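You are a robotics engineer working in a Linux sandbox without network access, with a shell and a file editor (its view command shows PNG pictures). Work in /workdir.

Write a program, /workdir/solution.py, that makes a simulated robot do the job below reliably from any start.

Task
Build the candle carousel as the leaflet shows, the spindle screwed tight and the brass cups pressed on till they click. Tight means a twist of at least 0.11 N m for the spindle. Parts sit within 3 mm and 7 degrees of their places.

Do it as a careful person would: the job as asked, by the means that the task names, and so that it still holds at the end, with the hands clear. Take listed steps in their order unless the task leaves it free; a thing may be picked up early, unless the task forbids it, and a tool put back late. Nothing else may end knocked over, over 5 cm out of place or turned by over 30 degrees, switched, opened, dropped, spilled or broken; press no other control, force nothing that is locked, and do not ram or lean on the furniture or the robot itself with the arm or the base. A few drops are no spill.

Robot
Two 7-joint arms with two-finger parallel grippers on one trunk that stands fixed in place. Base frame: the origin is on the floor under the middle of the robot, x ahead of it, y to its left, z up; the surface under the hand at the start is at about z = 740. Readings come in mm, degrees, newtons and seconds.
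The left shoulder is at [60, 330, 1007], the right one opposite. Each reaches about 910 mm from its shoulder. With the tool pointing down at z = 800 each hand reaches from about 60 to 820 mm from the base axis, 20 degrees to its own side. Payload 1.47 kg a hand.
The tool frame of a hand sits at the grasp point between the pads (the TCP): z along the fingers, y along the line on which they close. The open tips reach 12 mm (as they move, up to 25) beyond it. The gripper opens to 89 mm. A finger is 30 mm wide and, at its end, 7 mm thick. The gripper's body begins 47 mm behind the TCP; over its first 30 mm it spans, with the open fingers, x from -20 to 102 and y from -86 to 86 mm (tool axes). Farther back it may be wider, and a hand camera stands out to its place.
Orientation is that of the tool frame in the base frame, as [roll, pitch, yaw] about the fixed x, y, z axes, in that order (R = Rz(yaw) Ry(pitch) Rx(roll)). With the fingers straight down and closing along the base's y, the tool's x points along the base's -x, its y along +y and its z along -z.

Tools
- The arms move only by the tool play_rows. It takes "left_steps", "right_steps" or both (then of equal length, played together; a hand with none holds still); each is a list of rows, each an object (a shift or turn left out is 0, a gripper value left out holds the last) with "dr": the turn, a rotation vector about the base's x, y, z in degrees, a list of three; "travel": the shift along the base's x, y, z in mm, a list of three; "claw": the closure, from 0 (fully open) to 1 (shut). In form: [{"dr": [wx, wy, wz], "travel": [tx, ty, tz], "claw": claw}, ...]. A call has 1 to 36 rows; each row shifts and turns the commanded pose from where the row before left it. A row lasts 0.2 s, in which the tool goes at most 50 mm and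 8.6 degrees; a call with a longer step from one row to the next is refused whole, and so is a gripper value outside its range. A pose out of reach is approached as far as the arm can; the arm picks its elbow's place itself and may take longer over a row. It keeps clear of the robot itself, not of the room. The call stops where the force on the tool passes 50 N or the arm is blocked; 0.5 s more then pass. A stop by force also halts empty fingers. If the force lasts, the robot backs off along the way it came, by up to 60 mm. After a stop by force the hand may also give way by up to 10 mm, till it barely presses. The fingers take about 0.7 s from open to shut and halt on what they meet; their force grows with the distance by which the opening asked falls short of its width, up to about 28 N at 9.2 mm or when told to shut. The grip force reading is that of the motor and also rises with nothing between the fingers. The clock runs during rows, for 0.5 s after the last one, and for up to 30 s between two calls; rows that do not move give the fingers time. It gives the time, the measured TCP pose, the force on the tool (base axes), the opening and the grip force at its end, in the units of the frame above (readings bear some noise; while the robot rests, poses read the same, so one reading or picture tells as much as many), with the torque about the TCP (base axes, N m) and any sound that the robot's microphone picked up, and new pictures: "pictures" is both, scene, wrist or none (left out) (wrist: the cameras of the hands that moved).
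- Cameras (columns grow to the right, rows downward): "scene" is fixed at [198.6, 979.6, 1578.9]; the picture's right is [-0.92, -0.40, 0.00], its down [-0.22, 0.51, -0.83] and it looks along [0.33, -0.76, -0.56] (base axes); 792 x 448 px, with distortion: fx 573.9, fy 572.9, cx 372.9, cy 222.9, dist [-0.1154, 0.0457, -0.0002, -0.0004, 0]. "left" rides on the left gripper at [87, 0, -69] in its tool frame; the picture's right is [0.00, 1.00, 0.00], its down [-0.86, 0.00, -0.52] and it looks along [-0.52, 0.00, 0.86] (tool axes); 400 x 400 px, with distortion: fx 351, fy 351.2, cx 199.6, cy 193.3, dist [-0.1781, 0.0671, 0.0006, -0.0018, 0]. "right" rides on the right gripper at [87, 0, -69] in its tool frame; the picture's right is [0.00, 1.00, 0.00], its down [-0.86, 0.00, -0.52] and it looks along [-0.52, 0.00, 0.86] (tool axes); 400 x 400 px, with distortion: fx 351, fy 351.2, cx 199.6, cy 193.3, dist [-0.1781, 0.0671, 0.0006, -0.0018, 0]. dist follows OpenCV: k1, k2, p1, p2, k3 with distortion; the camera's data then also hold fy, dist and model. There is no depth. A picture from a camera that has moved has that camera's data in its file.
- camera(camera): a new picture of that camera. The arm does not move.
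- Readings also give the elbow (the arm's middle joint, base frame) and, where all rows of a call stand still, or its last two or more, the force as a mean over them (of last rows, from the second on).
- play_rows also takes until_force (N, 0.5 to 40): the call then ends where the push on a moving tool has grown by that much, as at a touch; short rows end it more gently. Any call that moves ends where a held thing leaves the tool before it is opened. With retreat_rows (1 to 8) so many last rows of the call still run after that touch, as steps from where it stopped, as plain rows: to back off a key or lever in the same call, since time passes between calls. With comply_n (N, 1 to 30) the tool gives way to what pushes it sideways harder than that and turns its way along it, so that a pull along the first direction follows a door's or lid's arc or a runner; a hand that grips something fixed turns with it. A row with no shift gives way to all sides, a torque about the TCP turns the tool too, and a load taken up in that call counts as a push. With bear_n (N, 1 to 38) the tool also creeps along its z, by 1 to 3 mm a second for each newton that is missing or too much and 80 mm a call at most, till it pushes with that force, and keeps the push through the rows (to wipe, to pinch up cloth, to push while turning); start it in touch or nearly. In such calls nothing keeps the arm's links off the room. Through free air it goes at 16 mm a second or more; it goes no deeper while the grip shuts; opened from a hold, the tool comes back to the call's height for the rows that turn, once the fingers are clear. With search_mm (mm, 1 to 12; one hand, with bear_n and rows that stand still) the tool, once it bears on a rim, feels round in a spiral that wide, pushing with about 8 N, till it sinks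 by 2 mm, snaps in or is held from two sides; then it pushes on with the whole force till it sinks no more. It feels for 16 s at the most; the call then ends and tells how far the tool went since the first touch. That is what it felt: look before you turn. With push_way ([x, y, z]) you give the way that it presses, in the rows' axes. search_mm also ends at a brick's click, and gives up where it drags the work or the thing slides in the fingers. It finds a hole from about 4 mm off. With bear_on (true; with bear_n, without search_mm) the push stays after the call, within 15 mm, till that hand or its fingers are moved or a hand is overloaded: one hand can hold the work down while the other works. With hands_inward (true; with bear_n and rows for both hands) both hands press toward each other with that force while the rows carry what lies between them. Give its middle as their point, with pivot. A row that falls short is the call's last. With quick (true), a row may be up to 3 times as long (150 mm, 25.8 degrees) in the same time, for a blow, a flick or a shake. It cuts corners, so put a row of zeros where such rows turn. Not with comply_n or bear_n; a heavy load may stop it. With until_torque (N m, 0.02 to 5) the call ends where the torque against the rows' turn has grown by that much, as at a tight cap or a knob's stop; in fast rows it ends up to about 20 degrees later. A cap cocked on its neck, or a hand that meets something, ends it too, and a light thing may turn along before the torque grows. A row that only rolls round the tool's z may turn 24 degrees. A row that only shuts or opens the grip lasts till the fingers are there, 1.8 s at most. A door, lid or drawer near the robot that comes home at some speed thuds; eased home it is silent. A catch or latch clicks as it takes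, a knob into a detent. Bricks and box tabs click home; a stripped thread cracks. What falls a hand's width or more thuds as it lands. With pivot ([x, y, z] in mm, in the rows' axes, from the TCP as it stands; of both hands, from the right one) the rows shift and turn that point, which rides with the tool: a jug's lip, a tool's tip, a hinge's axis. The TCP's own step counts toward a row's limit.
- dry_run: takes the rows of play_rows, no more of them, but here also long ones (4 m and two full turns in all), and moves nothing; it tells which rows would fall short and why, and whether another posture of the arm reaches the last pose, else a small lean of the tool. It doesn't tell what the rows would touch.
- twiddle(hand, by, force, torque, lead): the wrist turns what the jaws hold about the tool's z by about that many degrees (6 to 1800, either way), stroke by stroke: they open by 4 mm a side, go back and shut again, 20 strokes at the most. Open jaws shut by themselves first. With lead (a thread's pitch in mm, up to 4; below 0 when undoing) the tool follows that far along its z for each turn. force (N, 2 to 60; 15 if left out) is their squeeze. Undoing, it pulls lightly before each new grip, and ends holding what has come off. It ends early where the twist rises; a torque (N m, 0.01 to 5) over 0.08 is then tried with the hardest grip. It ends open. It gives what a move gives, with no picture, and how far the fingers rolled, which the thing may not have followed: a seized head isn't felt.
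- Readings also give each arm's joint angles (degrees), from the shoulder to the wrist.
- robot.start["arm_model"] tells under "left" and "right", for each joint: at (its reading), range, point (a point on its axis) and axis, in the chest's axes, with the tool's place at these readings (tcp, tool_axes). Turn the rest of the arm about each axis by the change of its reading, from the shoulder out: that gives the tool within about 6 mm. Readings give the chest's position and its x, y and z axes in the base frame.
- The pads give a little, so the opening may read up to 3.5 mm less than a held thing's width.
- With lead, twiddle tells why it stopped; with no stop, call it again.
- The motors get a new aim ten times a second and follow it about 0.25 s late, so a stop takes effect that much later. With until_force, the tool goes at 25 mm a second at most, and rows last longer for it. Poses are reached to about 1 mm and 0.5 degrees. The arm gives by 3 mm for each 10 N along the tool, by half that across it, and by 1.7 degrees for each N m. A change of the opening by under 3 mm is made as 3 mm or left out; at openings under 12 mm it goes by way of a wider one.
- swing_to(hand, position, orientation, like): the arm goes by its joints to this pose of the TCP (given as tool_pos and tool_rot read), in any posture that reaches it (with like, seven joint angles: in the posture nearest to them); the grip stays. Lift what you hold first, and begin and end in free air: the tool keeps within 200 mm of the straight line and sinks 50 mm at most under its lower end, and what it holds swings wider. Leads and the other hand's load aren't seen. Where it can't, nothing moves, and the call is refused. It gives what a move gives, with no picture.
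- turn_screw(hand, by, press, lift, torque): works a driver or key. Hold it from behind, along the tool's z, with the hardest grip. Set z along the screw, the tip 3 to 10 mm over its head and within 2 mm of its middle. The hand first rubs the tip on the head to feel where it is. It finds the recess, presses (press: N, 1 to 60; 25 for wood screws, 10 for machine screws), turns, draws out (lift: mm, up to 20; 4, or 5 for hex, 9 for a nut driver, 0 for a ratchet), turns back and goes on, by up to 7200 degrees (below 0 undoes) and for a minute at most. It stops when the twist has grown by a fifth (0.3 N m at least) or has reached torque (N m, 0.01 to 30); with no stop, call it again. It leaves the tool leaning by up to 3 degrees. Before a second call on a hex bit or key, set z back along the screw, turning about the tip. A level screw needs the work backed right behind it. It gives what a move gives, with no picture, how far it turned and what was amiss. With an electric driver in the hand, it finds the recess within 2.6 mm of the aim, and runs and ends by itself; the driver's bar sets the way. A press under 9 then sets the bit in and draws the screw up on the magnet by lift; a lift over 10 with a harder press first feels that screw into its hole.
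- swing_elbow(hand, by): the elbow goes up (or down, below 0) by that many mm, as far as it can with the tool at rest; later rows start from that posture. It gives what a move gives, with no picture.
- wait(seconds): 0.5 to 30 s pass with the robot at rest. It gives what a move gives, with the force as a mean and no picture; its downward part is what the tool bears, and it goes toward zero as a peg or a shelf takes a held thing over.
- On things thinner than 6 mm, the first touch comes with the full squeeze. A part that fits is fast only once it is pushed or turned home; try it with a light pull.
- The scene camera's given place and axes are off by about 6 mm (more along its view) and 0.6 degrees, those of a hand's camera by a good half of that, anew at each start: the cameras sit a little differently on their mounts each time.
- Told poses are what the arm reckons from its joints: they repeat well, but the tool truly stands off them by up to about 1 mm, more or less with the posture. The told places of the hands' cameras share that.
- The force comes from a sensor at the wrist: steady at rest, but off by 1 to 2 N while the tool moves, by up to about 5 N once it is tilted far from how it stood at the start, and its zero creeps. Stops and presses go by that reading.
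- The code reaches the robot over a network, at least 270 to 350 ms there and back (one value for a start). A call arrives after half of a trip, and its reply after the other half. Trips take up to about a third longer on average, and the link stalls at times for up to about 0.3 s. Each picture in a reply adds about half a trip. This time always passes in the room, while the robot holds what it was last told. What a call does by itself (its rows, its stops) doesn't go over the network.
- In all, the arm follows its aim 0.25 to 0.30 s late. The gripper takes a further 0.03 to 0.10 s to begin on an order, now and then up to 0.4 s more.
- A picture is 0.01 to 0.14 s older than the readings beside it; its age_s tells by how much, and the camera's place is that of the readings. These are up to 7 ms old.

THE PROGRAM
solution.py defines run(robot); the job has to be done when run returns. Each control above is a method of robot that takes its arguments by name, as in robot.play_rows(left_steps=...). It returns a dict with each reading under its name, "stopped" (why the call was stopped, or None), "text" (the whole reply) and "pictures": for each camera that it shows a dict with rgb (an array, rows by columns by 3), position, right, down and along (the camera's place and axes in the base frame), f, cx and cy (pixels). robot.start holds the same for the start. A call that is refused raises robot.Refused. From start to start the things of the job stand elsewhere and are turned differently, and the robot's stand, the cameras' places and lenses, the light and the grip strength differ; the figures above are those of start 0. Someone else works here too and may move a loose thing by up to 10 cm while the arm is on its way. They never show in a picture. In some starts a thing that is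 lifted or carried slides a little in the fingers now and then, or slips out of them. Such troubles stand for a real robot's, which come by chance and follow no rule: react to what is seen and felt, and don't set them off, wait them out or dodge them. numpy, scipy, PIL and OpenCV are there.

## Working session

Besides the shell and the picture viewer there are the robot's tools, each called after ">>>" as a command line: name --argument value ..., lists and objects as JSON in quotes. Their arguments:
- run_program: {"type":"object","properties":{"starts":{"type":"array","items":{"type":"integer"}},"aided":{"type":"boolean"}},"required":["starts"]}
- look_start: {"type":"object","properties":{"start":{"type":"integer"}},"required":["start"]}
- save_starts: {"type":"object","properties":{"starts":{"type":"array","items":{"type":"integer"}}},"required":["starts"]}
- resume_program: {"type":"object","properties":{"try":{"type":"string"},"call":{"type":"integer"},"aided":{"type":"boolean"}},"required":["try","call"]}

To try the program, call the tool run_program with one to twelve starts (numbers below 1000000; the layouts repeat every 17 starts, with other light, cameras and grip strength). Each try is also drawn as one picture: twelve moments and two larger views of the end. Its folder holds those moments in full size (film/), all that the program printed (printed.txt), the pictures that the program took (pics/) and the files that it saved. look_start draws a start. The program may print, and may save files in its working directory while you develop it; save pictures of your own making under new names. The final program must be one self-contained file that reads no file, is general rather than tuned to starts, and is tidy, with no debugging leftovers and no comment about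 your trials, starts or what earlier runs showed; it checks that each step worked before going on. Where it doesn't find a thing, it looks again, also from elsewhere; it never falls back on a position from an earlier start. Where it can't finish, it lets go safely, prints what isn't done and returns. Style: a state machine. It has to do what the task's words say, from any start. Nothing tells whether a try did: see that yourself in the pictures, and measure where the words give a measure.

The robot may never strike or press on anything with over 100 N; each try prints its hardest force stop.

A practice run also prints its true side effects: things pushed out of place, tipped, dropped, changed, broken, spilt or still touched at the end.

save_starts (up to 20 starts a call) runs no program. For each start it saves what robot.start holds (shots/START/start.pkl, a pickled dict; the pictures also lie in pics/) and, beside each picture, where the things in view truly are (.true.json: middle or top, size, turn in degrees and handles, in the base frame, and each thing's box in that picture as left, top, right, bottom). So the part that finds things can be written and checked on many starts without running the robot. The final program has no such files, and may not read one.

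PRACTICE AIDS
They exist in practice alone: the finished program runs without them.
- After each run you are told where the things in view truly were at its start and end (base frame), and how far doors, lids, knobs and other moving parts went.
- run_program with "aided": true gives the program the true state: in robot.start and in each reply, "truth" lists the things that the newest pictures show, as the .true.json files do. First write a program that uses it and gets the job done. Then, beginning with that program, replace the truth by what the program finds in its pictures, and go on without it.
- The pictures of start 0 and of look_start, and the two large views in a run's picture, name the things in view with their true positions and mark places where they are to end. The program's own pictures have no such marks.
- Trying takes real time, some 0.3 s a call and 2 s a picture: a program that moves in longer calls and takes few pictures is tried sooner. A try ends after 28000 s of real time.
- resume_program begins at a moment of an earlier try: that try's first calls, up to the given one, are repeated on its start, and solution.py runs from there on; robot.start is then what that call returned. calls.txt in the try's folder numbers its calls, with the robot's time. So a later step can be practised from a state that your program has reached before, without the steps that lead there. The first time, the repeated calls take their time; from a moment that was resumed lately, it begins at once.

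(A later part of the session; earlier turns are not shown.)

```bash
cd /workdir/dev; cat m3_arm.py m4_cell.py
```

```text
# ---------------------------------------------------------------- the arms

SHOULDER = {"left": np.array([60.0, 330, 1007]), "right": np.array([60.0, -330, 1007])}
MIRROR = {"left": np.array([-1.0, 1, -1, 1, -1, 1, -1]), "right": np.ones(7)}
LOW, HIGH = np.array([[-175.0, -116, -175, 12, -175, -95, -175], [175, 118, 175, 170, 175, 178, 175]])
UPPER, FORE, WRIST = np.array([[52.5, 0, 293], [-77.5, 0, 342.5], [-76, 0, 246.8]])
JOINT_AXES, BENT_BACK = (2, 1, 2, 1, 2, 1, 2), 10
# Each link as capsules in its own frame: link, one end, other end, radius.
CAPSULES = [(0, (0, 0, -260), (0, 0, -130), 60), (0, (0, 0, -110), (0, 0, 0), 48),
            (1, (0, -5, 0), (0, 95, 0), 48), (1, (0, 95, 0), (0, 90, 80), 42), (1, (0, 90, 80), (0, 0, 110), 44),
            (1, (0, 0, 110), (0, 0, 200), 46), (2, (-52, 0, -110), (-52, 0, -15), 46), (2, (-52, 0, -60), (0, 0, 0), 46),
            (2, (0, 5, 0), (0, -88, 0), 45), (3, (0, -88, 0), (-65, -85, 85), 38), (3, (-65, -85, 85), (-77, 0, 100), 42),
            (3, (-77, 0, 100), (-77, 0, 190), 42), (4, (0, 0, -160), (0, -60, -80), 36), (4, (0, -60, -80), (0, -68, 0), 32),
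            (4, (0, -65, 0), (0, 25, 0), 40), (5, (0, 15, 0), (-76, 0, -10), 42), (5, (-76, 0, -10), (-76, 0, 70), 42)]
BALLS = np.array([(link, *centre, radius) for link, a, b, radius in CAPSULES
                  for centre in np.linspace(a, b, int(math.dist(a, b) / 40) + 2)])

LINK_SOLIDS = {hand: [[Solid((np.array([a, b])[:, None] + radius * directions(14)).reshape(-1, 3) * [1, MIRROR[hand][0], 1], GREY, False)
                       for link, a, b, radius in CAPSULES if link == k] for k in range(6)] for hand in HANDS}
NO_END = np.zeros((0, 4))
TRUNK = box((-300, 130), (-190, 190), (0, 1500))


def hand_balls(opening, load=()):
    """Balls (x, y, z, radius) in the tool frame that hold the hand and the points of its load."""
    y, tip = opening / 2, tip_reach(opening)
    balls = [(-45, 0, -102, 32), (92, 0, -82, 34), (58, 0, -108, 26)]
    for s in (-1, 1):
        balls += [(0, s * 26, -74, 44), (0, s * 20, -130, 48), (0, s * (y + 5), tip - 14, 21),
                  (0, s * (y + 10), tip - 45, 24), (0, s * (36 + 0.75 * y), -58 - 0.4 * y, 28)]
    load = np.reshape(load, (-1, 3))
    load = load[np.unique((load / 10).round(), axis=0, return_index=True)[1]]
    return np.r_[balls, np.c_[load, np.full(len(load), 6)]]


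def links(hand, Q):
    """Origins and axes of the seven links for rows of joint angles; the last is the tool."""
    Q = np.atleast_2d(Q) * MIRROR[hand] + [0, 0, 0, 0, 0, 0, 180]
    axes = list(itertools.accumulate((rot_about(axis, Q[:, k]) for k, axis in enumerate(JOINT_AXES)), np.matmul))
    shoulder = np.tile(SHOULDER[hand], (len(Q), 1))
    elbow = shoulder + axes[2] @ UPPER
    wrist = elbow + axes[3] @ FORE
    return np.stack([shoulder, shoulder, elbow, elbow, wrist, wrist, wrist + axes[5] @ WRIST], 1), np.stack(axes, 1)


def tool_at(hand, q):
    origins, axes = links(hand, q)
    return pose(origins[0, 6], axes[0, 6])


def balls_at(hand, Q, end):
    """Centres (for each row of joint angles), radii and links of the balls that hold an arm with its end."""
    origins, axes = links(hand, Q)
    balls = np.r_[BALLS * [1, 1, MIRROR[hand][0], 1, 1], np.c_[np.full(len(end), 6), end]]
    link = balls[:, 0].astype(int)
    return origins[:, link] + np.einsum("nkij,kj->nki", axes[:, link], balls[:, 1:4]), balls[:, 4], link


def postures(hand, T):
    """Joint angles that give a tool pose, for a range of angles of the last joint."""
    q7 = np.arange(-170.0, 171, 2)
    R = T[:3, :3] @ rot_z(-q7 - 180)
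    d = np.einsum("nij,ni->nj", R, T[:3, 3] - SHOULDER[hand] - R @ WRIST)
    with np.errstate(invalid="ignore"):
        bend = np.arccos(((d * d).sum(1) - UPPER @ UPPER - FORE @ FORE) / (2 * norm(UPPER) * norm(FORE)))
        q4 = np.degrees(bend + math.atan2(*UPPER[::2]) - math.atan2(*FORE[::2]))
        v = rot_y(-q4) @ UPPER + FORE
        q5 = np.degrees(np.arcsin(-d[:, 1] / v[:, 0]))
    rows = np.flatnonzero(np.isfinite(q5))
    q5 = np.r_[q5[rows], 180 - q5[rows]]
    R, d, v, q4, q7 = (x[np.tile(rows, 2)] for x in (R, d, v, q4, q7))
    q6 = np.degrees(np.arctan2(v[:, 0] * np.cos(np.radians(q5)), v[:, 2]) - np.arctan2(d[:, 0], d[:, 2]))
    U = R @ rot_y(-q6) @ rot_z(-q5) @ rot_y(-q4)
    q1, q2, q3 = np.degrees([np.arctan2(U[:, 1, 2], U[:, 0, 2]), np.arccos(U[:, 2, 2].clip(-1, 1)), np.arctan2(U[:, 2, 1], -U[:, 2, 0])])
    Q = wrap(np.r_[np.c_[q1, q2, q3, q4, q5, q6, q7], np.c_[q1 + 180, -q2, q3 + 180, q4, q5, q6, q7]] * MIRROR[hand])
    return Q[slack(Q) > 5]


def slack(Q):
    return np.minimum(Q - LOW, HIGH - Q).min(-1)


def strain(Q):
    """Cost of postures: near joint limits, stretched out, twisted, leaning back or with the wrist bent backward."""
    near_limits = (np.maximum(0, 28 - np.minimum(Q - LOW, HIGH - Q)) ** 2).sum(-1)
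    odd = (np.maximum(0, abs(Q[..., :3] - [25, 30, 0]) - [55, 75, 35]) ** 2).sum(-1)
    backward = 4 * (Q[..., 5] < BENT_BACK) + 0.1 * np.maximum(0, BENT_BACK - Q[..., 5])
    return 0.04 * near_limits + 0.008 * odd + backward + 0.06 * abs(Q[..., 2]) + 0.03 * abs(Q[..., 4]) + 0.1 * np.maximum(0, Q[..., 1])


def steps_between(a, b):
    """Postures that split a swing into pieces which the robot takes as meant: short ones where the wrist bends back."""
    longest = [20] * 6 + [40] if min(a[5], b[5]) < BENT_BACK else [70] * 6 + [150]
    if (abs(b - a) <= longest).all():
        return [b]
    return steps_between(a, (a + b) / 2) + steps_between((a + b) / 2, b)


def follow(hand, q, T):
    """The posture that a straight move from q to a tool pose ends in, or None if the arm can't make it."""
    for _ in range(60):
        origins, axes = (x[0] for x in links(hand, q))
        error = np.r_[T[:3, 3] - origins[6], 3 * turn_of(T[:3, :3] @ axes[6].T)]
        if norm(error) < 0.3:
            return q
        spins = axes[range(7), :, JOINT_AXES] * MIRROR[hand][:, None]
        jacobian = np.c_[np.radians(np.cross(spins, origins[6] - origins[[0, 0, 0, 2, 4, 4, 6]])), 3 * spins].T
        step = jacobian.T @ np.linalg.solve(jacobian @ jacobian.T + 0.01 * np.eye(6), error * min(1, 40 / norm(error)))
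        q = q + step
        if slack(q) < 2 or abs(step).max() > 45:
            break
    return None


class Surroundings:
    """What an arm has to keep off: table, room, a cloud of things, itself and the other arm's balls."""

    def __init__(self, hand, room, cloud, other, floor, whim):
        self.hand, self.room, self.cloud, self.floor, self.whim = hand, room, cloud, floor, whim
        self.tree, self.other = cKDTree(cloud), other

    def beside(self, other):
        """The same surroundings with the other arm elsewhere."""
        around = copy.copy(self)
        around.other = other
        return around

    def gaps(self, Q, end, floor=TABLE):
        """For each posture the least clearance of the arm with the balls at its end."""
        centres, radii, link = balls_at(self.hand, Q, end)
        moving = centres[:, link > 0]
        gap = np.minimum(self.tree.query(moving, distance_upper_bound=130)[0], moving[..., 2] - floor)
        gap = np.minimum(gap, TRUNK.distance(moving) + 100 * (link[link > 0] < 4))
        if self.room:
            gap = np.minimum(gap, self.room.gap(moving) + 10 * (link[link > 0] == 1))
        gap = (gap - radii[link > 0]).min(1)
        forearm = np.r_[(link[:len(BALLS)] < 4) | (BALLS[:, 3] < -70), np.zeros(len(end), bool)]
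        pairs = [(link == 6, centres[:, forearm], radii[forearm] - 10), (link >= 4, centres[:, link < 2], radii[link < 2] - 10),
                 (link > 1, self.other[0], self.other[1])]
        for own, others, sizes in pairs:
            own_centres = centres[:, own]
            squares = ((own_centres ** 2).sum(2)[:, :, None] + (others ** 2).sum(2)[:, None]
                       - 2 * own_centres @ others.transpose(0, 2, 1))
            gap = np.minimum(gap, (np.sqrt(abs(squares)) - radii[own, None] - sizes).min((1, 2), initial=999))
        return gap

    def hand_gap(self, T, boxes):
        """Clearance of the hand's boxes from things and room, and from the table."""
        near = self.cloud[self.tree.query_ball_point(put(T, (20, 0, -70)), 150)]
        points = put(T, box_corners(boxes))
        return min(box_gap(boxes, put(inv(T), near)), self.room.gap(points).min()), points[:, 2].min() - TABLE

    def free_air(self, q, end, any_way=False):
        """The nearest posture above q (or any way off it) from which the arm can swing freely, or None."""
        T, least = tool_at(self.hand, q), min(self.gaps(q, end)[0] - 6, 2)
        slants = [EZ, unit(EZ + 0.6 * unit([430 - T[0, 3], -T[1, 3], 0]))]
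        for slant in slants + [-T[:3, 2], *directions(40)[:28]] * any_way:
            raised = q
            for lift in range(15, 230, 15):
                if raised is None or self.gaps(raised, end)[0] < least:
                    break
                if self.gaps(raised, end, self.floor)[0] > 12:
                    return raised
                raised = follow(self.hand, raised, shifted(T, lift * slant))
        return None

    def passable(self, a, b, end, margin):
        Q = np.linspace(a, b, int(abs(a - b).max() / 3) + 2)
        return all(self.gaps(part, end, self.floor).min() > margin for part in (Q[2::5], Q) if len(part))

    def route(self, a, b, end):
        """Postures that lead from a to b with the joints moving evenly from each to the next, or None."""
        margin = min(22, self.gaps(np.array([a, b]), end, self.floor).min() - 3)
        if self.passable(a, b, end, margin):
            return [a, b]
        rng = np.random.default_rng(3)
        nodes = a + rng.uniform(0, 1, (700, 1)) * (b - a) + rng.normal(0, 1, (700, 7)) * rng.choice([8, 18, 40], (700, 1))
        nodes[:200] = rng.choice([a, b], 200) + rng.normal(0, 12, (200, 7))
        nodes[200:400, :4] = rng.uniform([-30, -60, -30, 50], [70, 20, 30, 140], (200, 4))
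        nodes = nodes[slack(nodes) > 8]
        nodes = np.r_[[a, b], rng.permutation(nodes[self.gaps(nodes, end, self.floor) > 28])[:150]]
        tips = links(self.hand, nodes)[0][:, 6]
        cost = norm(nodes[:, None] - nodes) + 0.3 * norm(tips[:, None] - tips) + 20
        cost += cost ** 2 / 400
        cost[0, 1] = cost[1, 0] = 0
        checked = set()
        for _ in range(250):
            before = dijkstra(cost, indices=0, return_predecessors=True)[1]
            chain = [1]
            while chain[0] > 0:
                chain.insert(0, before[chain[0]])
            if chain[0] < 0:
                break
            for i, j in zip(chain, chain[1:]):
                if (i, j) not in checked and not self.passable(nodes[i], nodes[j], end, margin if min(i, j) < 2 else 20):
                    cost[i, j] = cost[j, i] = 0
                    break
                checked.add((i, j))
            else:
                return list(nodes[chain])
        return None
# ---------------------------------------------------------------- the robot among the things

PARKED = {"left": np.array([-20.0, -38, 0, 132, 0, 86, 0]), "right": np.array([-6.0, -44, 3, 131, 2, 92, 0])}
DRAW_BACK = 55


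def drawn_back(T, by=DRAW_BACK):
    return T @ pose((0, 0, -by))


class Trouble(Exception):
    """A step did not go as it should."""


class Refusal(Trouble):
    """The robot would not take a call, and nothing moved."""


class NoWay(Trouble):
    """No free way leads to a posture."""


class Thing:
    """One part: loose, held in a hand, or mounted on a host."""

    def __init__(self, kind, T):
        self.kind, self.pose = kind, T
        self.hand = self.grasp = self.in_hand = self.rest = self.host = self.offset = None

    @property
    def loose(self):
        return not self.hand and not self.host

    @property
    def spot(self):
        return put(self.pose, self.kind.anchor)

    @property
    def cloud(self):
        return put(self.pose, self.kind.cloud)

    def lose(self):
        """It is no longer where it was: the table below is the first place to look."""
        self.hand = self.host = None
        self.pose = shifted(self.pose, EZ * (TABLE - self.cloud[:, 2].min()))


class Cell:
    """The robot's controls and readings, with what it knows of the room and the things in it."""

    def __init__(self, robot):
        self.robot, self.reading = robot, dict(robot.start)
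        self.room, self.things, self.floor = None, [], TABLE + 170
        self.mounts, self.doubt, self.whites = {hand: np.eye(4) for hand in HANDS}, 5.0, {}
        self.engaged, self.sounds, self.unrest, self.rng = {}, [], 0, np.random.default_rng(5)

    def call(self, control, **arguments):
        try:
            reply = getattr(self.robot, control)(**arguments)
        except self.robot.Refused as refusal:
            raise Refusal(f"{control} was refused: {refusal}") from refusal
        self.reading.update(reply)
        self.sounds += [line for line in reply["text"].splitlines() if line.startswith("heard")]
        self.update_poses()
        for thing in self.things:
            if thing.hand and self.opening(thing.hand) < 0.3 * thing.grasp.width:
                thing.lose()
                raise Trouble(f"the {thing.kind.name} has slipped out of the fingers")
        return reply

    def update_poses(self):
        for thing in self.things:
            if thing.hand:
                thing.pose = self.tool(thing.hand) @ thing.in_hand
            elif thing.host:
                thing.pose = thing.host.pose @ thing.offset

    def tool(self, hand):
        axes = Rotation.from_euler("xyz", self.reading[hand + "_tool_rot"], degrees=True).as_matrix()
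        return pose(self.reading[hand + "_tool_pos"], axes)

    def joints(self, hand):
        return np.array(self.reading[hand + "_joint angles"], float)

    def opening(self, hand):
        return max(0.0, self.reading[hand + "_opening"])

    def force(self, hand):
        return np.array(self.reading[hand + "_contact_force"], float)

    def load(self, hand):
        return next((thing for thing in self.things if thing.hand == hand), None)

    def all_of(self, kind):
        return [thing for thing in self.things if thing.kind is kind]

    def end(self, hand):
        load = self.load(hand)
        return hand_balls(self.opening(hand), put(load.in_hand, load.kind.cloud) if load else ())

    def whim(self):
        """A random cost that grows with each trouble, so that a plan that failed isn't chosen again and again."""
        return self.rng.uniform(0, 5 * min(self.unrest, 4))

    def surroundings(self, hand, without=(), parked=False):
        """The obstacles of an arm, with the other arm as it stands or as it would stand parked."""
        other = OTHER[hand]
        clouds = [thing.cloud for thing in self.things if not thing.hand and thing not in without]
        cloud = np.concatenate(clouds + [self.room.cloud if self.room else np.zeros((1, 3))])
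        q, end = (PARKED[other], hand_balls(89)) if parked else (self.joints(other), self.end(other))
        centres, radii, _ = balls_at(other, q, end)
        return Surroundings(hand, self.room, cloud, (centres, radii + 7), self.floor, self.whim)

    def shapes(self, without=()):
        return [(t.kind.solids, t.pose) for t in self.things if t not in without] + (self.room.screens() if self.room else [])

    def arm_shapes(self, hand):
        origins, axes = links(hand, self.joints(hand))
        shapes = [(solids, pose(origins[0, k], axes[0, k])) for k, solids in enumerate(LINK_SOLIDS[hand])]
        return shapes + [(hand_solids(self.opening(hand)) + LENS_BOX, self.tool(hand))]

    def view_of(self, camera, picture):
        screens = [shape for hand in HANDS if hand != camera for shape in self.arm_shapes(hand)]
        if camera in HANDS:
            screens.append((hand_solids(self.opening(camera)), self.tool(camera)))
        doubt = self.doubt if camera in HANDS else 7.0
        return View(picture, camera, screens, doubt, self.mounts.get(camera), self.whites.get(camera))

    def look(self, camera):
        return self.view_of(camera, self.call("camera", camera=camera)["pictures"][camera])

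    def play(self, hand, rows, **options):
        """Play rows with one hand; returns why it stopped early, or None."""
        for start in range(0, len(rows), 36):
            stop = self.call("play_rows", **{hand + "_steps": rows[start:start + 36]}, **options)["stopped"]
            if stop:
                return stop
        return None

    def glide(self, hand, T, pace=25.0, **options):
        """Straight move to a tool pose at 'pace' mm a row; returns why it stopped early, or None."""
        now = self.tool(hand)
        shift, spin = T[:3, 3] - now[:3, 3], turn_of(T[:3, :3] @ now[:3, :3].T)
        count = math.ceil(max(norm(shift) / pace, norm(spin) / 5, 1))
        return self.play(hand, [{"travel": (shift / count).tolist(), "dr": (spin / count).tolist()}] * count, **options)

    def move(self, hand, T, pace=25.0, within=2.0, **options):
        """Straight move that has to arrive."""
        for _ in range(4):
            distance, twist = apart(T, self.tool(hand))
            if distance < within and twist < within:
                return
            stop = self.glide(hand, T, pace, **options)
            if stop:
                raise Trouble(f"the {hand} hand was stopped: {stop}")
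        if apart(T, self.tool(hand))[0] > within + 1.5:
            raise Trouble(f"the {hand} hand falls short of its aim")

    def press(self, hand, push, zero):
        """One step toward an upward force on the tool and none sideways; the arm gives most along the fingers."""
        along, lack = self.tool(hand)[:3, 2], EZ * push - (self.force(hand) - zero)
        self.play(hand, [{"travel": (-0.15 * lack - 0.22 * along * (along @ lack)).tolist()}])
        return self.force(hand)[2] - zero[2]

    def set_opening(self, hand, opening):
        if opening == 0 or abs(opening - self.opening(hand)) > 2:
            self.play(hand, [{"claw": float(np.clip(1 - opening / 89, 0, 1))}])

    def close_on(self, hand, grasp, tool):
        """Go in along the fingers and shut them."""
        self.move(hand, drawn_back(tool, 35), within=0.6)
        self.engaged[hand] = grasp.opening
        self.glide(hand, tool, 5, until_force=8)
        dbg("  in", (inv(tool) @ self.tool(hand))[:3, 3], self.force(hand))
        if apart(tool, self.tool(hand))[0] > 3:
            raise Trouble(f"the {hand} hand met something on its way in")
        self.set_opening(hand, 0)
        dbg("  shut", self.reading[hand + "_opening"], grasp.width, self.reading[hand + "_grip_force"], self.force(hand))
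        if not max(grasp.width - 4.5, 0.3 * grasp.width) < self.opening(hand) < grasp.width + 2.5:
            raise Trouble(f"the {hand} hand shut to {self.opening(hand):.0f} mm on a width of {grasp.width} mm")

    def disengage(self, hand):
        """Open the fingers as they were before the grasp, and draw them back."""
        if hand in self.engaged:
            self.set_opening(hand, self.engaged.pop(hand))
            self.move(hand, drawn_back(self.tool(hand)), 12)

    def swing(self, hand, q, splits=2):
        """Go by the joints into a posture, in halves if that is refused. Tells whether the arm is in that posture."""
        T = tool_at(hand, q)
        orientation = Rotation.from_matrix(T[:3, :3]).as_euler("xyz", degrees=True).tolist()
        try:
            stop = self.call("swing_to", hand=hand, position=T[:3, 3].tolist(), orientation=orientation, like=q.tolist())["stopped"]
        except Refusal:
            if not splits:
                raise
            return self.swing(hand, (self.joints(hand) + q) / 2, splits - 1) and self.swing(hand, q, splits - 1)
        if stop:
            raise Trouble(f"the {hand} arm was stopped: {stop}")
        return norm(links(hand, q)[0] - links(hand, self.joints(hand))[0]).max() < 50

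    def go(self, hand, q, make_way=True):
        """Rise into free air, swing over and come down into a posture. The other arm is parked if need be."""
        for _ in range(3):
            end, around = self.end(hand), self.surroundings(hand)
            start, goal = around.free_air(self.joints(hand), end, True), around.free_air(q, end)
            route = None if start is None or goal is None else around.route(start, goal, end)
            if route:
                self.move(hand, tool_at(hand, start))
                if all(self.swing(hand, step) for a, b in zip(route, route[1:]) for step in steps_between(a, b)):
                    return self.move(hand, tool_at(hand, q))
            elif make_way:
                make_way = False
                self.go(OTHER[hand], PARKED[OTHER[hand]], False)
            else:
                break
        raise NoWay(f"no free way for the {hand} arm")

    def park(self, hand):
        if abs(self.joints(hand) - PARKED[hand]).max() > 12:
            self.go(hand, PARKED[hand])
```

```bash
cd /workdir/dev; cat m5_plan.py m5b_eyes.py
```

```text
# ---------------------------------------------------------------- choosing grasps and viewpoints


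class Stance:
    """A hand at a part: the tool's pose, and the postures there and drawn back along the fingers."""

    def __init__(self, cost, hand, q, back=None, grasp=None, part=None):
        self.cost, self.hand, self.q, self.back, self.grasp, self.part = cost, hand, q, back, grasp, part
        self.tool, self.onward, self.slide = tool_at(hand, q), None, None


def best_first(trials):
    """Each trial yields rising costs and, if it succeeds, a Stance at last. Yields the stances, cheapest first."""
    heap = [(0, k, trial) for k, trial in enumerate(trials)]
    while heap:
        _, k, trial = heapq.heappop(heap)
        if isinstance(trial, Stance):
            yield trial
            continue
        step = next(trial, None)
        if step is not None:
            heapq.heappush(heap, (step.cost, k, step) if isinstance(step, Stance) else (step, k, trial))


def best(trials):
    return next(best_first(trials), None)


def good_postures(around, Q, end, near=None, floor=TABLE):
    """The few best of some postures that keep clear, with their costs."""
    Q = Q[::len(Q) // 70 + 1]
    gaps = around.gaps(Q, end, floor)
    costs = strain(Q) + 0.015 * np.maximum(0, 45 - gaps) ** 2
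    if near is not None:
        costs += 0.02 * abs(Q - near).sum(1)
    return [(costs[k], Q[k]) for k in np.argsort(costs) if gaps[k] > 13][:9:3]


def stance_trial(around, kind, grasp, part, tool, cost, near=None, slide=0 * EX):
    """Can the hand stand so at a part, draw back from there empty, and slide and rise from there loaded?"""
    cost += around.whim()
    yield cost
    Q = postures(around.hand, tool)
    if not len(Q):
        return
    yield cost + strain(Q).min()
    least = np.inf
    for T in [drawn_back(tool, d) for d in (0, 18, 36, DRAW_BACK)] + [shifted(tool, slide + EZ * h) for h in (3, 20, 45)]:
        gap, above = around.hand_gap(T, grasp.boxes)
        least = min(least, gap)
        if gap < 2 or above < 1.2:
            return
    cost += 0.2 * max(0, 12 - least) ** 2
    yield cost + strain(Q).min()
    empty, loaded = hand_balls(grasp.opening), hand_balls(grasp.width, put(inv(tool) @ part, kind.cloud))
    for extra, q in good_postures(around, Q, NO_END, near):
        yield cost + extra
        back = follow(around.hand, q, drawn_back(tool))
        if back is not None and around.free_air(back, empty) is not None and around.free_air(q, loaded) is not None:
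            yield Stance(cost + extra, around.hand, q, back, grasp, part)
            return


class Planner:
    """Plans how one part gets from where it is to one of its goals (poses)."""

    def __init__(self, cell, thing, goals):
        self.cell, self.thing, self.kind, self.goals = cell, thing, thing.kind, goals
        self.around = {hand: cell.surroundings(hand, [thing], parked=True) for hand in HANDS}
        self.known = {}

    def once(self, key, work):
            self.known[key] = work()

    def placing(self, hand, grasp, in_hand, goals, near=None):
        """The best stance in which the held part lies at one of the goals, given as (cost, pose)."""
        parts = ((cost, goal @ spin) for cost, goal in goals for spin in self.kind.spins)
        return best(stance_trial(self.around[hand], self.kind, grasp, part, part @ inv(in_hand), cost, near) for cost, part in parts)

    def fitting(self, hand, grasp):
        return grasp.fitting and self.once((hand, grasp), lambda: self.placing(hand, grasp, grasp.in_hand, self.goals))

    def takers(self, giver, grasp, in_hand):
        """Fitting grasps that the other hand can take meanwhile: (cost, grasp, its tool in the giver's tool frame)."""
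        own, offers = box_points(grasp.boxes), []
        for other in self.kind.grasps:
            fitting = self.fitting(OTHER[giver], other)
            for spin in self.kind.spins[::2] if fitting else ():
                T = in_hand @ spin @ other.tool
                gap = np.inf
                for A in (T, drawn_back(T, 25), shifted(T, EZ * 25)):
                    gap = min(gap, box_gap(other.boxes, put(inv(A), own))) if gap > 8 else gap
                if gap > 8:
                    offers.append((other.cost + fitting.cost + 0.1 * max(0, 25 - gap) ** 2, other, T))
        return sorted(offers, key=lambda offer: offer[0])

    def free_spots(self, hand):
        """Places on the table with room for the part, as (cost, point); handy ones are cheapest."""
        grid = np.mgrid[320:640:30, -400:400:30, TABLE:TABLE + 1].reshape(3, -1).T
        room = np.minimum(cKDTree(self.around[hand].cloud[:, :2]).query(grid[:, :2])[0], self.cell.room.gap(grid + EZ * 20))
        room -= self.kind.reach
        costs = 0.04 * norm(grid[:, :2] - [430, 0.4 * SHOULDER[hand][1]]) + 0.01 * np.maximum(0, 90 - room) ** 2
        return [(costs[k], grid[k]) for k in np.argsort(costs) if room[k] > 12]

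    def resting(self, hand, grasp, in_hand, attitude):
        """The best stance for laying the part down in that attitude, turned any way."""
        height = -(self.kind.hull @ attitude[2]).min()
        middle = attitude @ self.kind.anchor * [1, 1, 0]
        spins = [rot_z(a) for a in range(0, 360, 30)]
        parts = [(cost, pose(spot + EZ * height - spin @ middle, spin @ attitude))
                 for cost, spot in self.free_spots(hand)[:24:4] for spin in spins]
        return best(stance_trial(self.around[hand], self.kind, grasp, part, part @ inv(in_hand), cost) for cost, part in parts)

    def onward(self, hand, grasp):
        """The cost of going on from a grasp: to the goal, by the other hand, or by way of the table."""
        fitting = self.fitting(hand, grasp)
        if fitting:
            return fitting.cost
        takers = self.takers(hand, grasp, grasp.in_hand)
        if takers:
            return 15 + takers[0][0]
        if self.kind.stands and self.resting(hand, grasp, grasp.in_hand, UPRIGHT):
            return 50
        return None

    def depth_in(self, shapes, shifts):
        """How deep the part gets into any of the shapes at the shifts; below zero if it stays clear."""
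        points = (self.thing.cloud + np.array(shifts)[:, None]).reshape(-1, 3)
        return -min((solid.distance(put(inv(T), points)).min() for solids, T in shapes for solid in solids), default=np.inf)

    def way_out(self):
        """The level slide that the part needs to get from under other loose parts."""
        near = [(t.kind.solids, t.pose) for t in self.cell.things if t.loose and t is not self.thing
                and norm(t.spot - self.thing.spot) < t.kind.reach + self.kind.reach + 60]
        racks = [(Room.RACKS, self.cell.room.pose)]
        allowed = [max(self.depth_in(shapes, [0 * EX]), -2) + 0.5 for shapes in (near, near + racks)]
        for slide in [0 * EX] + [rot_z(a) @ EX * length for length in (15, 30, 50, 70) for a in range(0, 360, 30)]:
            if self.depth_in(near, slide + np.outer(range(3, 60, 3), EZ)) < allowed[0]:
                if not slide.any() or self.depth_in(near + racks, np.linspace(0 * EX, slide, 12) + EZ) < allowed[1]:
                    return slide
        return 0 * EX

    def pick_trial(self, hand, grasp, spin, penalty):
        part, slide = self.thing.pose @ spin, self.once("way out", self.way_out)
        for step in stance_trial(self.around[hand], self.kind, grasp, part, part @ grasp.tool, grasp.cost + penalty, None, slide):
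            if not isinstance(step, Stance):
                yield step
                continue
            yield step.cost
            onward = self.once(("onward", hand, grasp.in_hand.tobytes(), grasp.opening), lambda: self.onward(hand, grasp))
            if onward is not None:
                step.cost, step.slide = step.cost + onward, slide
                yield step

    def pick(self, failed):
        """The best stance for picking the part up; grasps that failed on it before cost more."""
        stances = best_first(self.pick_trial(hand, grasp, spin, 15 * failed.count(grasp))
                             for hand in HANDS for grasp in self.kind.grasps for spin in self.kind.spins)
        return next(stances, None)

    def meeting_trial(self, giver, cost, tool, grasp, relative):
        taker, other, cost = OTHER[giver], tool @ relative, cost + self.cell.whim()
        yield cost
        Q, P = postures(giver, tool), postures(taker, other)
        if not len(Q) or not len(P):
            return
        yield cost + strain(Q).min() + strain(P).min()
        giving, taking = self.around[giver], self.around[taker]
        for extra, q in good_postures(giving, Q, self.cell.end(giver), floor=giving.floor)[:1]:
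            beside = taking.beside(balls_at(giver, q, hand_balls(self.thing.grasp.opening)))
            for more, p in good_postures(beside, P, NO_END):
                back, away = follow(taker, p, drawn_back(other)), follow(giver, q, drawn_back(tool))
                if back is None or away is None:
                    continue
                empty = hand_balls(grasp.opening)
                gaps = beside.gaps(back, empty, taking.floor), taking.gaps(p, empty, taking.floor), giving.gaps(away, empty, giving.floor)
                if np.min(gaps) > 13:
                    stance = Stance(cost + extra + more, giver, q, away)
                    stance.onward = Stance(0, taker, p, back, grasp)
                    yield stance
                    return

    def meeting(self):
        """The giver's stance for a handover low over a free part of the table; 'onward' is the taker's."""
        giver, rng, trials = self.thing.hand, np.random.default_rng(4), []
        takers = self.takers(giver, self.thing.grasp, self.thing.in_hand)[:12]
        spots = self.free_spots(giver)[:80]
        if not takers or not spots:
            return None
        inward = unit([0.35, -0.6 * np.sign(SHOULDER[giver][1]), -0.7])
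        for axes in Rotation.random(2500, random_state=4).as_matrix():
            cost, grasp, relative = takers[rng.integers(len(takers))]
            lean = angle(axes[:, 2], inward), angle(axes @ relative[:3, 2], inward * [1, -1, 1])
            if max(lean) < 75:
                price, spot = spots[rng.integers(len(spots))]
                height = rng.uniform(110, 260)
                tool = pose(spot + EZ * height - axes @ relative[:3, 3] / 2, axes)
                trials.append(self.meeting_trial(giver, cost + 0.3 * price + 0.04 * (height + abs(spot[1])) + 0.08 * sum(lean), tool, grasp, relative))
        return best(trials)


def view_trials(cell, hand, marks, ranges, elevations, wish, ignore, parked):
    """Trials for stances from which a hand's camera sees the marks; 'wish' prices each line of sight."""
    marks = np.reshape(marks, (-1, 3))
    around, end, near = cell.surroundings(hand, parked=parked), hand_balls(89), cell.joints(hand)
    screens = cell.shapes(ignore) + ([] if parked else cell.arm_shapes(OTHER[hand]))

    def trial(cost, distance, elevation, azimuth, roll):
        axes = rot_z(azimuth) @ rot_y(90 + elevation) @ rot_z(90 + roll)
        eye = marks.mean(0) - axes[:, 2] * distance
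        cost += around.whim() + (wish(axes[:, 2]) if wish else 0)
        yield cost
        Q = postures(hand, pose(eye, axes) @ inv(LENS))
        if len(Q):
            yield cost + strain(Q).min()
            cost += 60 * (cast(eye, screens, marks - eye)[0] < 1).mean()
            yield cost + strain(Q).min()
            for extra, q in good_postures(around, Q, end, near, cell.floor)[:1]:
                yield Stance(cost + extra, hand, q)

    choices = itertools.product(enumerate(ranges), enumerate(elevations), range(0, 360, 20), (0, 60, -60, 120, -120, 180))
    return [trial(5 * i + 3 * j + 0.02 * abs(roll), distance, elevation, azimuth, roll)
            for (i, distance), (j, elevation), azimuth, roll in choices]
# ---------------------------------------------------------------- finding and measuring things

STEEP, SIDEWAYS, SHALLOW = (50, 62, 38, 74), (36, 26, 48), (22, 32, 12, 44)
IN_GRIP, SEATED, SNUG = (5.0, 0.3, 5.0, 0.4, 6.0, 0.8), (3.0, 3.0, 1.5, 1.5, 1.5, 3.0), (0.7, 0.7, 0.7, 1.0, 1.0, 1.0)
PADS = EZ * 15


def like(kind, T, model):
    """A round part's pose, spun about its axis so that it comes nearest to another pose."""
    return pose(T[:3, 3], align(model[:3, 2], T[:3, 2]) @ model[:3, :3]) if kind.round else T


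def between_pads(in_hand, nominal):
    """The nearest pose in the grip that differs from the nominal one only by a slide and a turn along the pads."""
    T = turned(nominal, rot_y(turn_of(in_hand[:3, :3] @ nominal[:3, :3].T)[1]), PADS)
    return shifted(T, (put(in_hand @ inv(T), PADS) - PADS) * [1, 0, 1])


def marks_of(thing):
    return thing.cloud[::len(thing.kind.cloud) // 12]


def away_from(views, degrees=55):
    """Prices lines of sight by how near they are to those of earlier pictures."""
    return lambda sight: sum(0.02 * max(0, degrees - angle(sight, view.pose[:3, 2])) ** 2 for view in views)


class Eyes:
    """Takes pictures from chosen places and keeps the cell's things up to date."""

    def __init__(self, cell):
        self.cell = cell

    def look_at(self, hand, marks, ranges, elevations, wish=None, ignore=(), opening=89):
        """A list with a picture of the marks, or an empty one. With no hand named, the handier free one looks alone."""
        cell = self.cell
        hands = [h for h in HANDS if hand in (h, None) and not cell.load(h)]
        trials = [view_trials(cell, h, marks, ranges, elevations, wish, ignore, not hand) for h in hands]
        failed = []
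        for stance in itertools.islice(best_first(itertools.chain(*trials)), 60):
            if len(failed) < 5 and all(other.hand != stance.hand or abs(other.q - stance.q)[:6].max() > 25 for other in failed):
                with contextlib.suppress(NoWay, Refusal):
                    if not hand:
                        cell.park(OTHER[stance.hand])
                    cell.go(stance.hand, stance.q, False)
                    cell.set_opening(stance.hand, opening)
                    return [cell.look(stance.hand)]
                failed.append(stance)
        return []

    def look_twice(self, marks, ranges, ignore, elevations=STEEP):
        views = self.look_at(None, marks, ranges, elevations, None, ignore)
        if not views:
            raise Trouble("no camera gets a view of the place")
        return views + self.look_at(views[0].name, marks, ranges, elevations, away_from(views), ignore)

    def find_room(self, views):
        """Find the two racks, by which the rest of the room is known."""
        solids = Room.RACKS + [Solid(CANDLE.solids[0].corners + hole, GOLD) for hole in Room.HOLES]
        surface, evidence = np.r_[skin(solids[:2], 14), skin(solids[2:], 8) * ([1] * 7 + [3])], [Evidence(v, []) for v in views]
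        grid = np.mgrid[400:860:8, -150:520:8, TABLE:TABLE + 1, -6:7:4].reshape(4, -1).T
        k = weigh(evidence, surface, rot_z(grid[:, 3]), grid[:, :3])[0].argmax()
        body = Body(solids, pose(grid[k, :3], rot_z(grid[k, 3])), LEVEL)
        fit([body], views)
        dbg("room", body.pose[:3, 3], heading(body.pose[:, 0]), body.support, body.count)
        if body.good(0.6, 80):
            self.cell.room = Room(body.pose)
        return body.good(0.6, 80)

    def survey(self, shift):
        """Pictures of the whole table from above; 'shift' varies the viewpoints from round to round."""
        cell, views = self.cell, []
        wall, kit = cell.room.pose[1, 3] + Room.RIGHT_WALL, cell.room.pose[1, 3] + 200
        rows = np.linspace(kit - 110, wall + 130, 4)
        for hand, ys in zip(HANDS, (rows[:2], rows[2:])):
            cell.park(OTHER[hand])
            for x, y in zip((420, 740, 740, 420), ys[[0, 0, 1, 1]]):
                wanted = rot_z(shift) @ unit([0.4, 0, -0.9])
                views += self.look_at(hand, [x, y, TABLE], (420, 380), (66, 56, 46), lambda sight: 0.3 * angle(sight, wanted))
        for hand in HANDS:
            whites = [view.white for view in views if view.name == hand]
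            if whites:
                cell.whites.setdefault(hand, np.median(whites, axis=0))
        return views

    def calibrate(self, base):
        """Find how each camera sits on its hand, from pictures of the base and of the hand's own pads."""
        cell, views, pads = self.cell, [], []
        for hand in HANDS:
            cell.park(OTHER[hand])
            own = []
            for distance, elevations in ((215, STEEP), (215, STEEP), (300, STEEP), (230, (36, 48)), (215, STEEP)):
                for view in self.look_at(hand, base.spot, (distance, distance + 40), elevations, away_from(own, 65), [base], 45):
                    own.append(view)
                    pads.append(Body(hand_solids(cell.opening(hand)), cell.tool(hand), FIXED, only=view))
            views += own
        self.track_base(base, views)
        body = Body(BASE.solids, base.pose, LEVEL)
        for view in views:
            view.doubt = 0.6
        for _ in range(2):
            fit([body] + pads, views, cell.shapes([base]), (14, 10, 6, 3, 2), mounts=cell.mounts)
        dbg("calibrated", body.support, body.count, [p.support for p in pads], [(m[:3, 3], turn_of(m[:3, :3])) for m in cell.mounts.values()])
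        if not body.good(0.6, 200):
            cell.mounts = {hand: np.eye(4) for hand in HANDS}
            raise Trouble("the pictures of the base don't agree")
        base.pose, cell.doubt = body.pose, 1.0

    def refit(self, thing, views, evidence, datum=None):
        """Fit a loose thing where it is believed to be."""
        screens = self.cell.shapes([thing])
        body = Body(thing.kind.solids, thing.pose, LEVEL if thing.kind is BASE else LOOSE, feet=thing.kind.hull)
        fit([body], views, screens, datum=datum)
        body = settle(thing.kind, body, views, screens, datum)
        body.rate(thing.kind, evidence)
        return body

    def track_base(self, base, views, datum=None):
        """Follow the base, with all that is on it, to where the pictures show it."""
        cell = self.cell
        carousel = [thing for thing in cell.things if thing.host or thing is base]
        evidence = [Evidence(view, cell.shapes([base])) for view in views]
        body = self.refit(base, views, evidence, datum)
        if not body.good(0.6, 90) and (not body.good(0.5, 30) or body.match < 0.3):
            screens = cell.shapes(carousel)
            body = search(BASE, [Evidence(view, screens) for view in views], screens, base.spot, 140)
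        if not body:
            return False
        base.pose = like(BASE, body.pose, base.pose)
        cell.update_poses()
        return self.spin_base(base, views, 175)

    def spin_base(self, base, views, span):
        brass = [thing for thing in self.cell.things if thing.host and thing.kind.key == GOLD]
        ring = np.array([(0, 0, 3), (1, 0, 3), (-1, 0, 3), (0, 1, 3), (0, -1, 3)])
        marks = [stud + ring for stud in STUDS] + [put(inv(base.pose) @ t.pose, ring * [9, 9, 0] + t.kind.anchor) for t in brass]
        T = spun_to_marks(views, self.cell.shapes(brass + [base]), base.pose, np.concatenate(marks), span, colour_cue(GOLD))
        if T is not None:
            base.pose = T
            self.cell.update_poses()
        return T is not None

    def spin_hub(self, hub, views, span):
        """Read the hub's turn from its blades, and then from its empty slots."""
        cell = self.cell
        vanes = [thing for thing in cell.things if thing.host is hub]
        if vanes and span > 20:
            marks = np.concatenate([put(vane.offset, [(x, 0, 12.9) for x in (50, 62, 74, 86)]) for vane in vanes])
            T = spun_to_marks(views, cell.shapes(vanes + [hub]), hub.pose, marks, span, colour_cue(RED))
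            if T is None:
                return False
            self.reseat(hub, T)
        empty = [slot for slot in SLOTS if all(apart(slot, vane.offset)[1] > 30 for vane in vanes)]
        if not empty:
            return True
        marks = np.concatenate([put(slot, [(x, 0, SLOT_DEPTH - TAB - 1.2) for x in (2, 6, 10, 14, 18)]) for slot in empty])
        screens = cell.shapes([hub]) + [(HUB.solids[1:2], hub.pose)]
        T = spun_to_marks(views, screens, hub.pose, marks, 8 if vanes else 31, slot_cue)
        if T is not None:
            self.reseat(hub, T)
        return T is not None

    def reseat(self, thing, T):
        """Take a measured pose as that of the base or of a part mounted on it."""
        if thing.host:
            thing.offset = inv(thing.host.pose) @ T
        thing.pose = T
        self.cell.update_poses()

    def take_stock(self, views, near, radius):
        """Check the loose things round a place and look for others there. Returns those that were seen well."""
        cell, seen = self.cell, []
        for base in cell.all_of(BASE):
            if any(view.within(view.pixels(base.spot), 30) for view in views):
                self.track_base(base, views)
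                seen.append(base)
        loose = [thing for thing in cell.things if thing.loose and thing.kind is not BASE]
        evidence = [Evidence(view, cell.shapes(loose)) for view in views]
        for thing in loose:
            showing = [e for e in evidence if e.view.within(e.view.pixels(thing.spot), 10)]
            if not showing or norm(thing.spot[:2] - near[:2]) > radius:
                continue
            body = self.refit(thing, [e.view for e in showing], showing)
            dbg("  refit", thing.kind.name, thing.spot, body.support, body.count, body.match, body.in_sight)
            if body.good(0.65) and body.match > 0.45 and (not thing.kind.stands or body.pose[2, 2] > 0.999):
                thing.pose = body.pose
                seen.append(thing)
            elif body.in_sight > 150:
                cell.things.remove(thing)
        for item in evidence:
            item.explain([(thing.kind.solids, thing.pose) for thing in cell.things if thing.loose])
        for kind in KIT:
            seen += self.discover(kind, evidence, near, radius, seen)
        return seen

    def discover(self, kind, evidence, near, radius, seen):
        """New things of a kind where the pictures show colours that nothing known explains."""
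        cell, found, tried = self.cell, [], []
        for _ in range(KIT[kind] + 5):
            spare = [thing for thing in cell.all_of(kind) if thing.loose and thing not in seen + found and kind is not BASE]
            if len(cell.all_of(kind)) - len(spare) >= KIT[kind]:
                break
            spots = np.concatenate([item.seeds(kind.key, TABLE + 15, 4) for item in evidence])
            spots = spots[(norm(spots[:, :2] - near[:2]) < radius) & (cell.room.gap(spots) > 0) & (spots[:, 0] > 190)]
            for core in tried:
                spots = spots[norm(spots - core) > max(25, 0.5 * kind.reach)]
            crowd = cKDTree(spots).query_ball_point(spots, 20, return_length=True) if len(spots) else np.zeros(1)
            if crowd.max() < 8:
                break
            core = spots[crowd.argmax()]
            showing = [e for e in evidence if e.view.within(e.view.pixels(core), 6)]
            body = search(kind, showing, cell.shapes(), core, 25 + 0.7 * kind.reach)
            if not body or not body.good(0.8):
                wider = search(kind, showing, cell.shapes(), core, 25 + 0.7 * kind.reach, True) if kind is not BASE else None
                body = max(filter(None, (body, wider)), key=lambda b: b.support + b.match, default=None)
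            dbg("  search", kind.name, core, crowd.max(), body and (put(body.pose, kind.anchor), body.support, body.count, body.match))
            if not body or body.support + body.match < 1.1:
                tried.append(core)
                continue
            if len(cell.all_of(kind)) >= KIT[kind]:
                cell.things.remove(min(spare, key=lambda thing: norm(thing.spot - core)))
            found.append(Thing(kind, body.pose))
            cell.things.append(found[-1])
            for item in evidence:
                item.explain([(kind.solids, body.pose)])
        return found

    def held_body(self, thing, views, datum):
        """Fit a held part, allowing for a slide or turn between the pads."""
        cell, kind, tool = self.cell, thing.kind, self.cell.tool(thing.hand)
        screens = cell.shapes([thing])
        evidence = [Evidence(view, screens) for view in views]

        def fitted(T):
            body = Body(kind.solids, T, IN_GRIP, tool[:3, :3], put(inv(T) @ tool, PADS))
            fit([body], views, screens, datum=datum)
            return body.rate(kind, evidence) * body.support, body

        in_hand = between_pads(thing.in_hand, thing.grasp.in_hand)
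        merit, body = fitted(tool @ in_hand)
        if not body.good(0.7) or body.match < 0.5:
            slides = np.mgrid[-24:25:3, -24:25:3, -90:91:5].reshape(3, -1).T
            rotations = rot_y(slides[:, 2])
            positions = put(tool, rotations @ (in_hand[:3, 3] - PADS) + PADS + slides[:, :2] @ [EX, EZ])
            rotations = tool[:3, :3] @ rotations @ in_hand[:3, :3]
            score = weigh(evidence, kind.skin, rotations, positions)[0] - norm(slides * [2, 2, 1])
            for _ in range(4):
                k = score.argmax()
                score[norm((slides - slides[k]) * [2, 2, 1]) < 16] = -np.inf
                worth, other = fitted(pose(positions[k], rotations[k]))
                if worth > 1.15 * max(merit, 0) + 30 and other.good(0.5):
                    merit, body = worth, other
        dbg("  held", kind.name, body.support, body.count, body.match, (inv(tool) @ body.pose)[:3, 3] - thing.in_hand[:3, 3], apart(body.pose, thing.pose))
        if not body.good(0.4, 12):
            raise Trouble(f"the {kind.name} doesn't show in the {thing.hand} hand")
        return body

    def fit_with_host(self, body, thing, host, views, datum=None):
        """Fit a part and its host in the same pictures, and take over the host's pose. False if it doesn't show."""
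        cell, base = self.cell, self.cell.all_of(BASE)[0]
        target = Body(host.kind.solids, host.pose, SEATED if host.kind is HUB else LEVEL)
        fit([body, target], views, cell.shapes([thing, host]), (12, 8, 4, 2), datum)
        dbg("  host", host.kind.name, target.support, target.count, target.pose[:3, 3] - host.pose[:3, 3], apart(target.pose, host.pose), [v.drift for v in views])
        if not target.good(0.4, 20):
            return False
        T = target.pose if host.kind is BASE else like(host.kind, target.pose, host.pose)
        self.reseat(base, shifted(base.pose, T[:3, 3] - host.pose[:3, 3]))
        self.reseat(host, T)
        return True

    def measure_held(self, thing, views, datum, host=None):
        """Measure a held part in the grip, and in the same pictures the host that it is to go on."""
        cell = self.cell
        body = self.held_body(thing, views, datum)
        if host and host.kind is not HUB:
            self.track_base(cell.all_of(BASE)[0], views, datum)
        if host and not self.fit_with_host(body, thing, host, views, datum):
            return False
        thing.in_hand = inv(cell.tool(thing.hand)) @ like(thing.kind, body.pose, thing.pose)
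        cell.update_poses()
        return not host or host.kind is not HUB or self.spin_hub(host, views, 175)

    def seated_body(self, thing, views, spread):
        """Fit a mounted part; returns the body and how far (mm, degrees) it is from its seat."""
        if thing.host.kind is HUB:
            self.spin_hub(thing.host, views, 175)
        body = Body(thing.kind.solids, thing.pose, spread)
        self.fit_with_host(body, thing, thing.host, views)
        body.rate(thing.kind, [Evidence(view, self.cell.shapes([thing])) for view in views])
        T = like(thing.kind, body.pose, thing.pose)
        off, twist = norm(put(T, thing.kind.foot) - put(thing.pose, thing.kind.foot)), apart(T, thing.pose)[1]
        dbg("  seated", thing.kind.name, body.support, body.count, body.match, body.in_sight, (inv(thing.pose) @ T)[:3, 3], turn_of((inv(thing.pose) @ T)[:3, :3]))
        return body, off, twist

    def sits(self, thing, views):
        body, off, twist = self.seated_body(thing, views, SNUG)
        return body.good(0.5) and body.match > 0.3 and off < 2.5 and twist < 5.5
```

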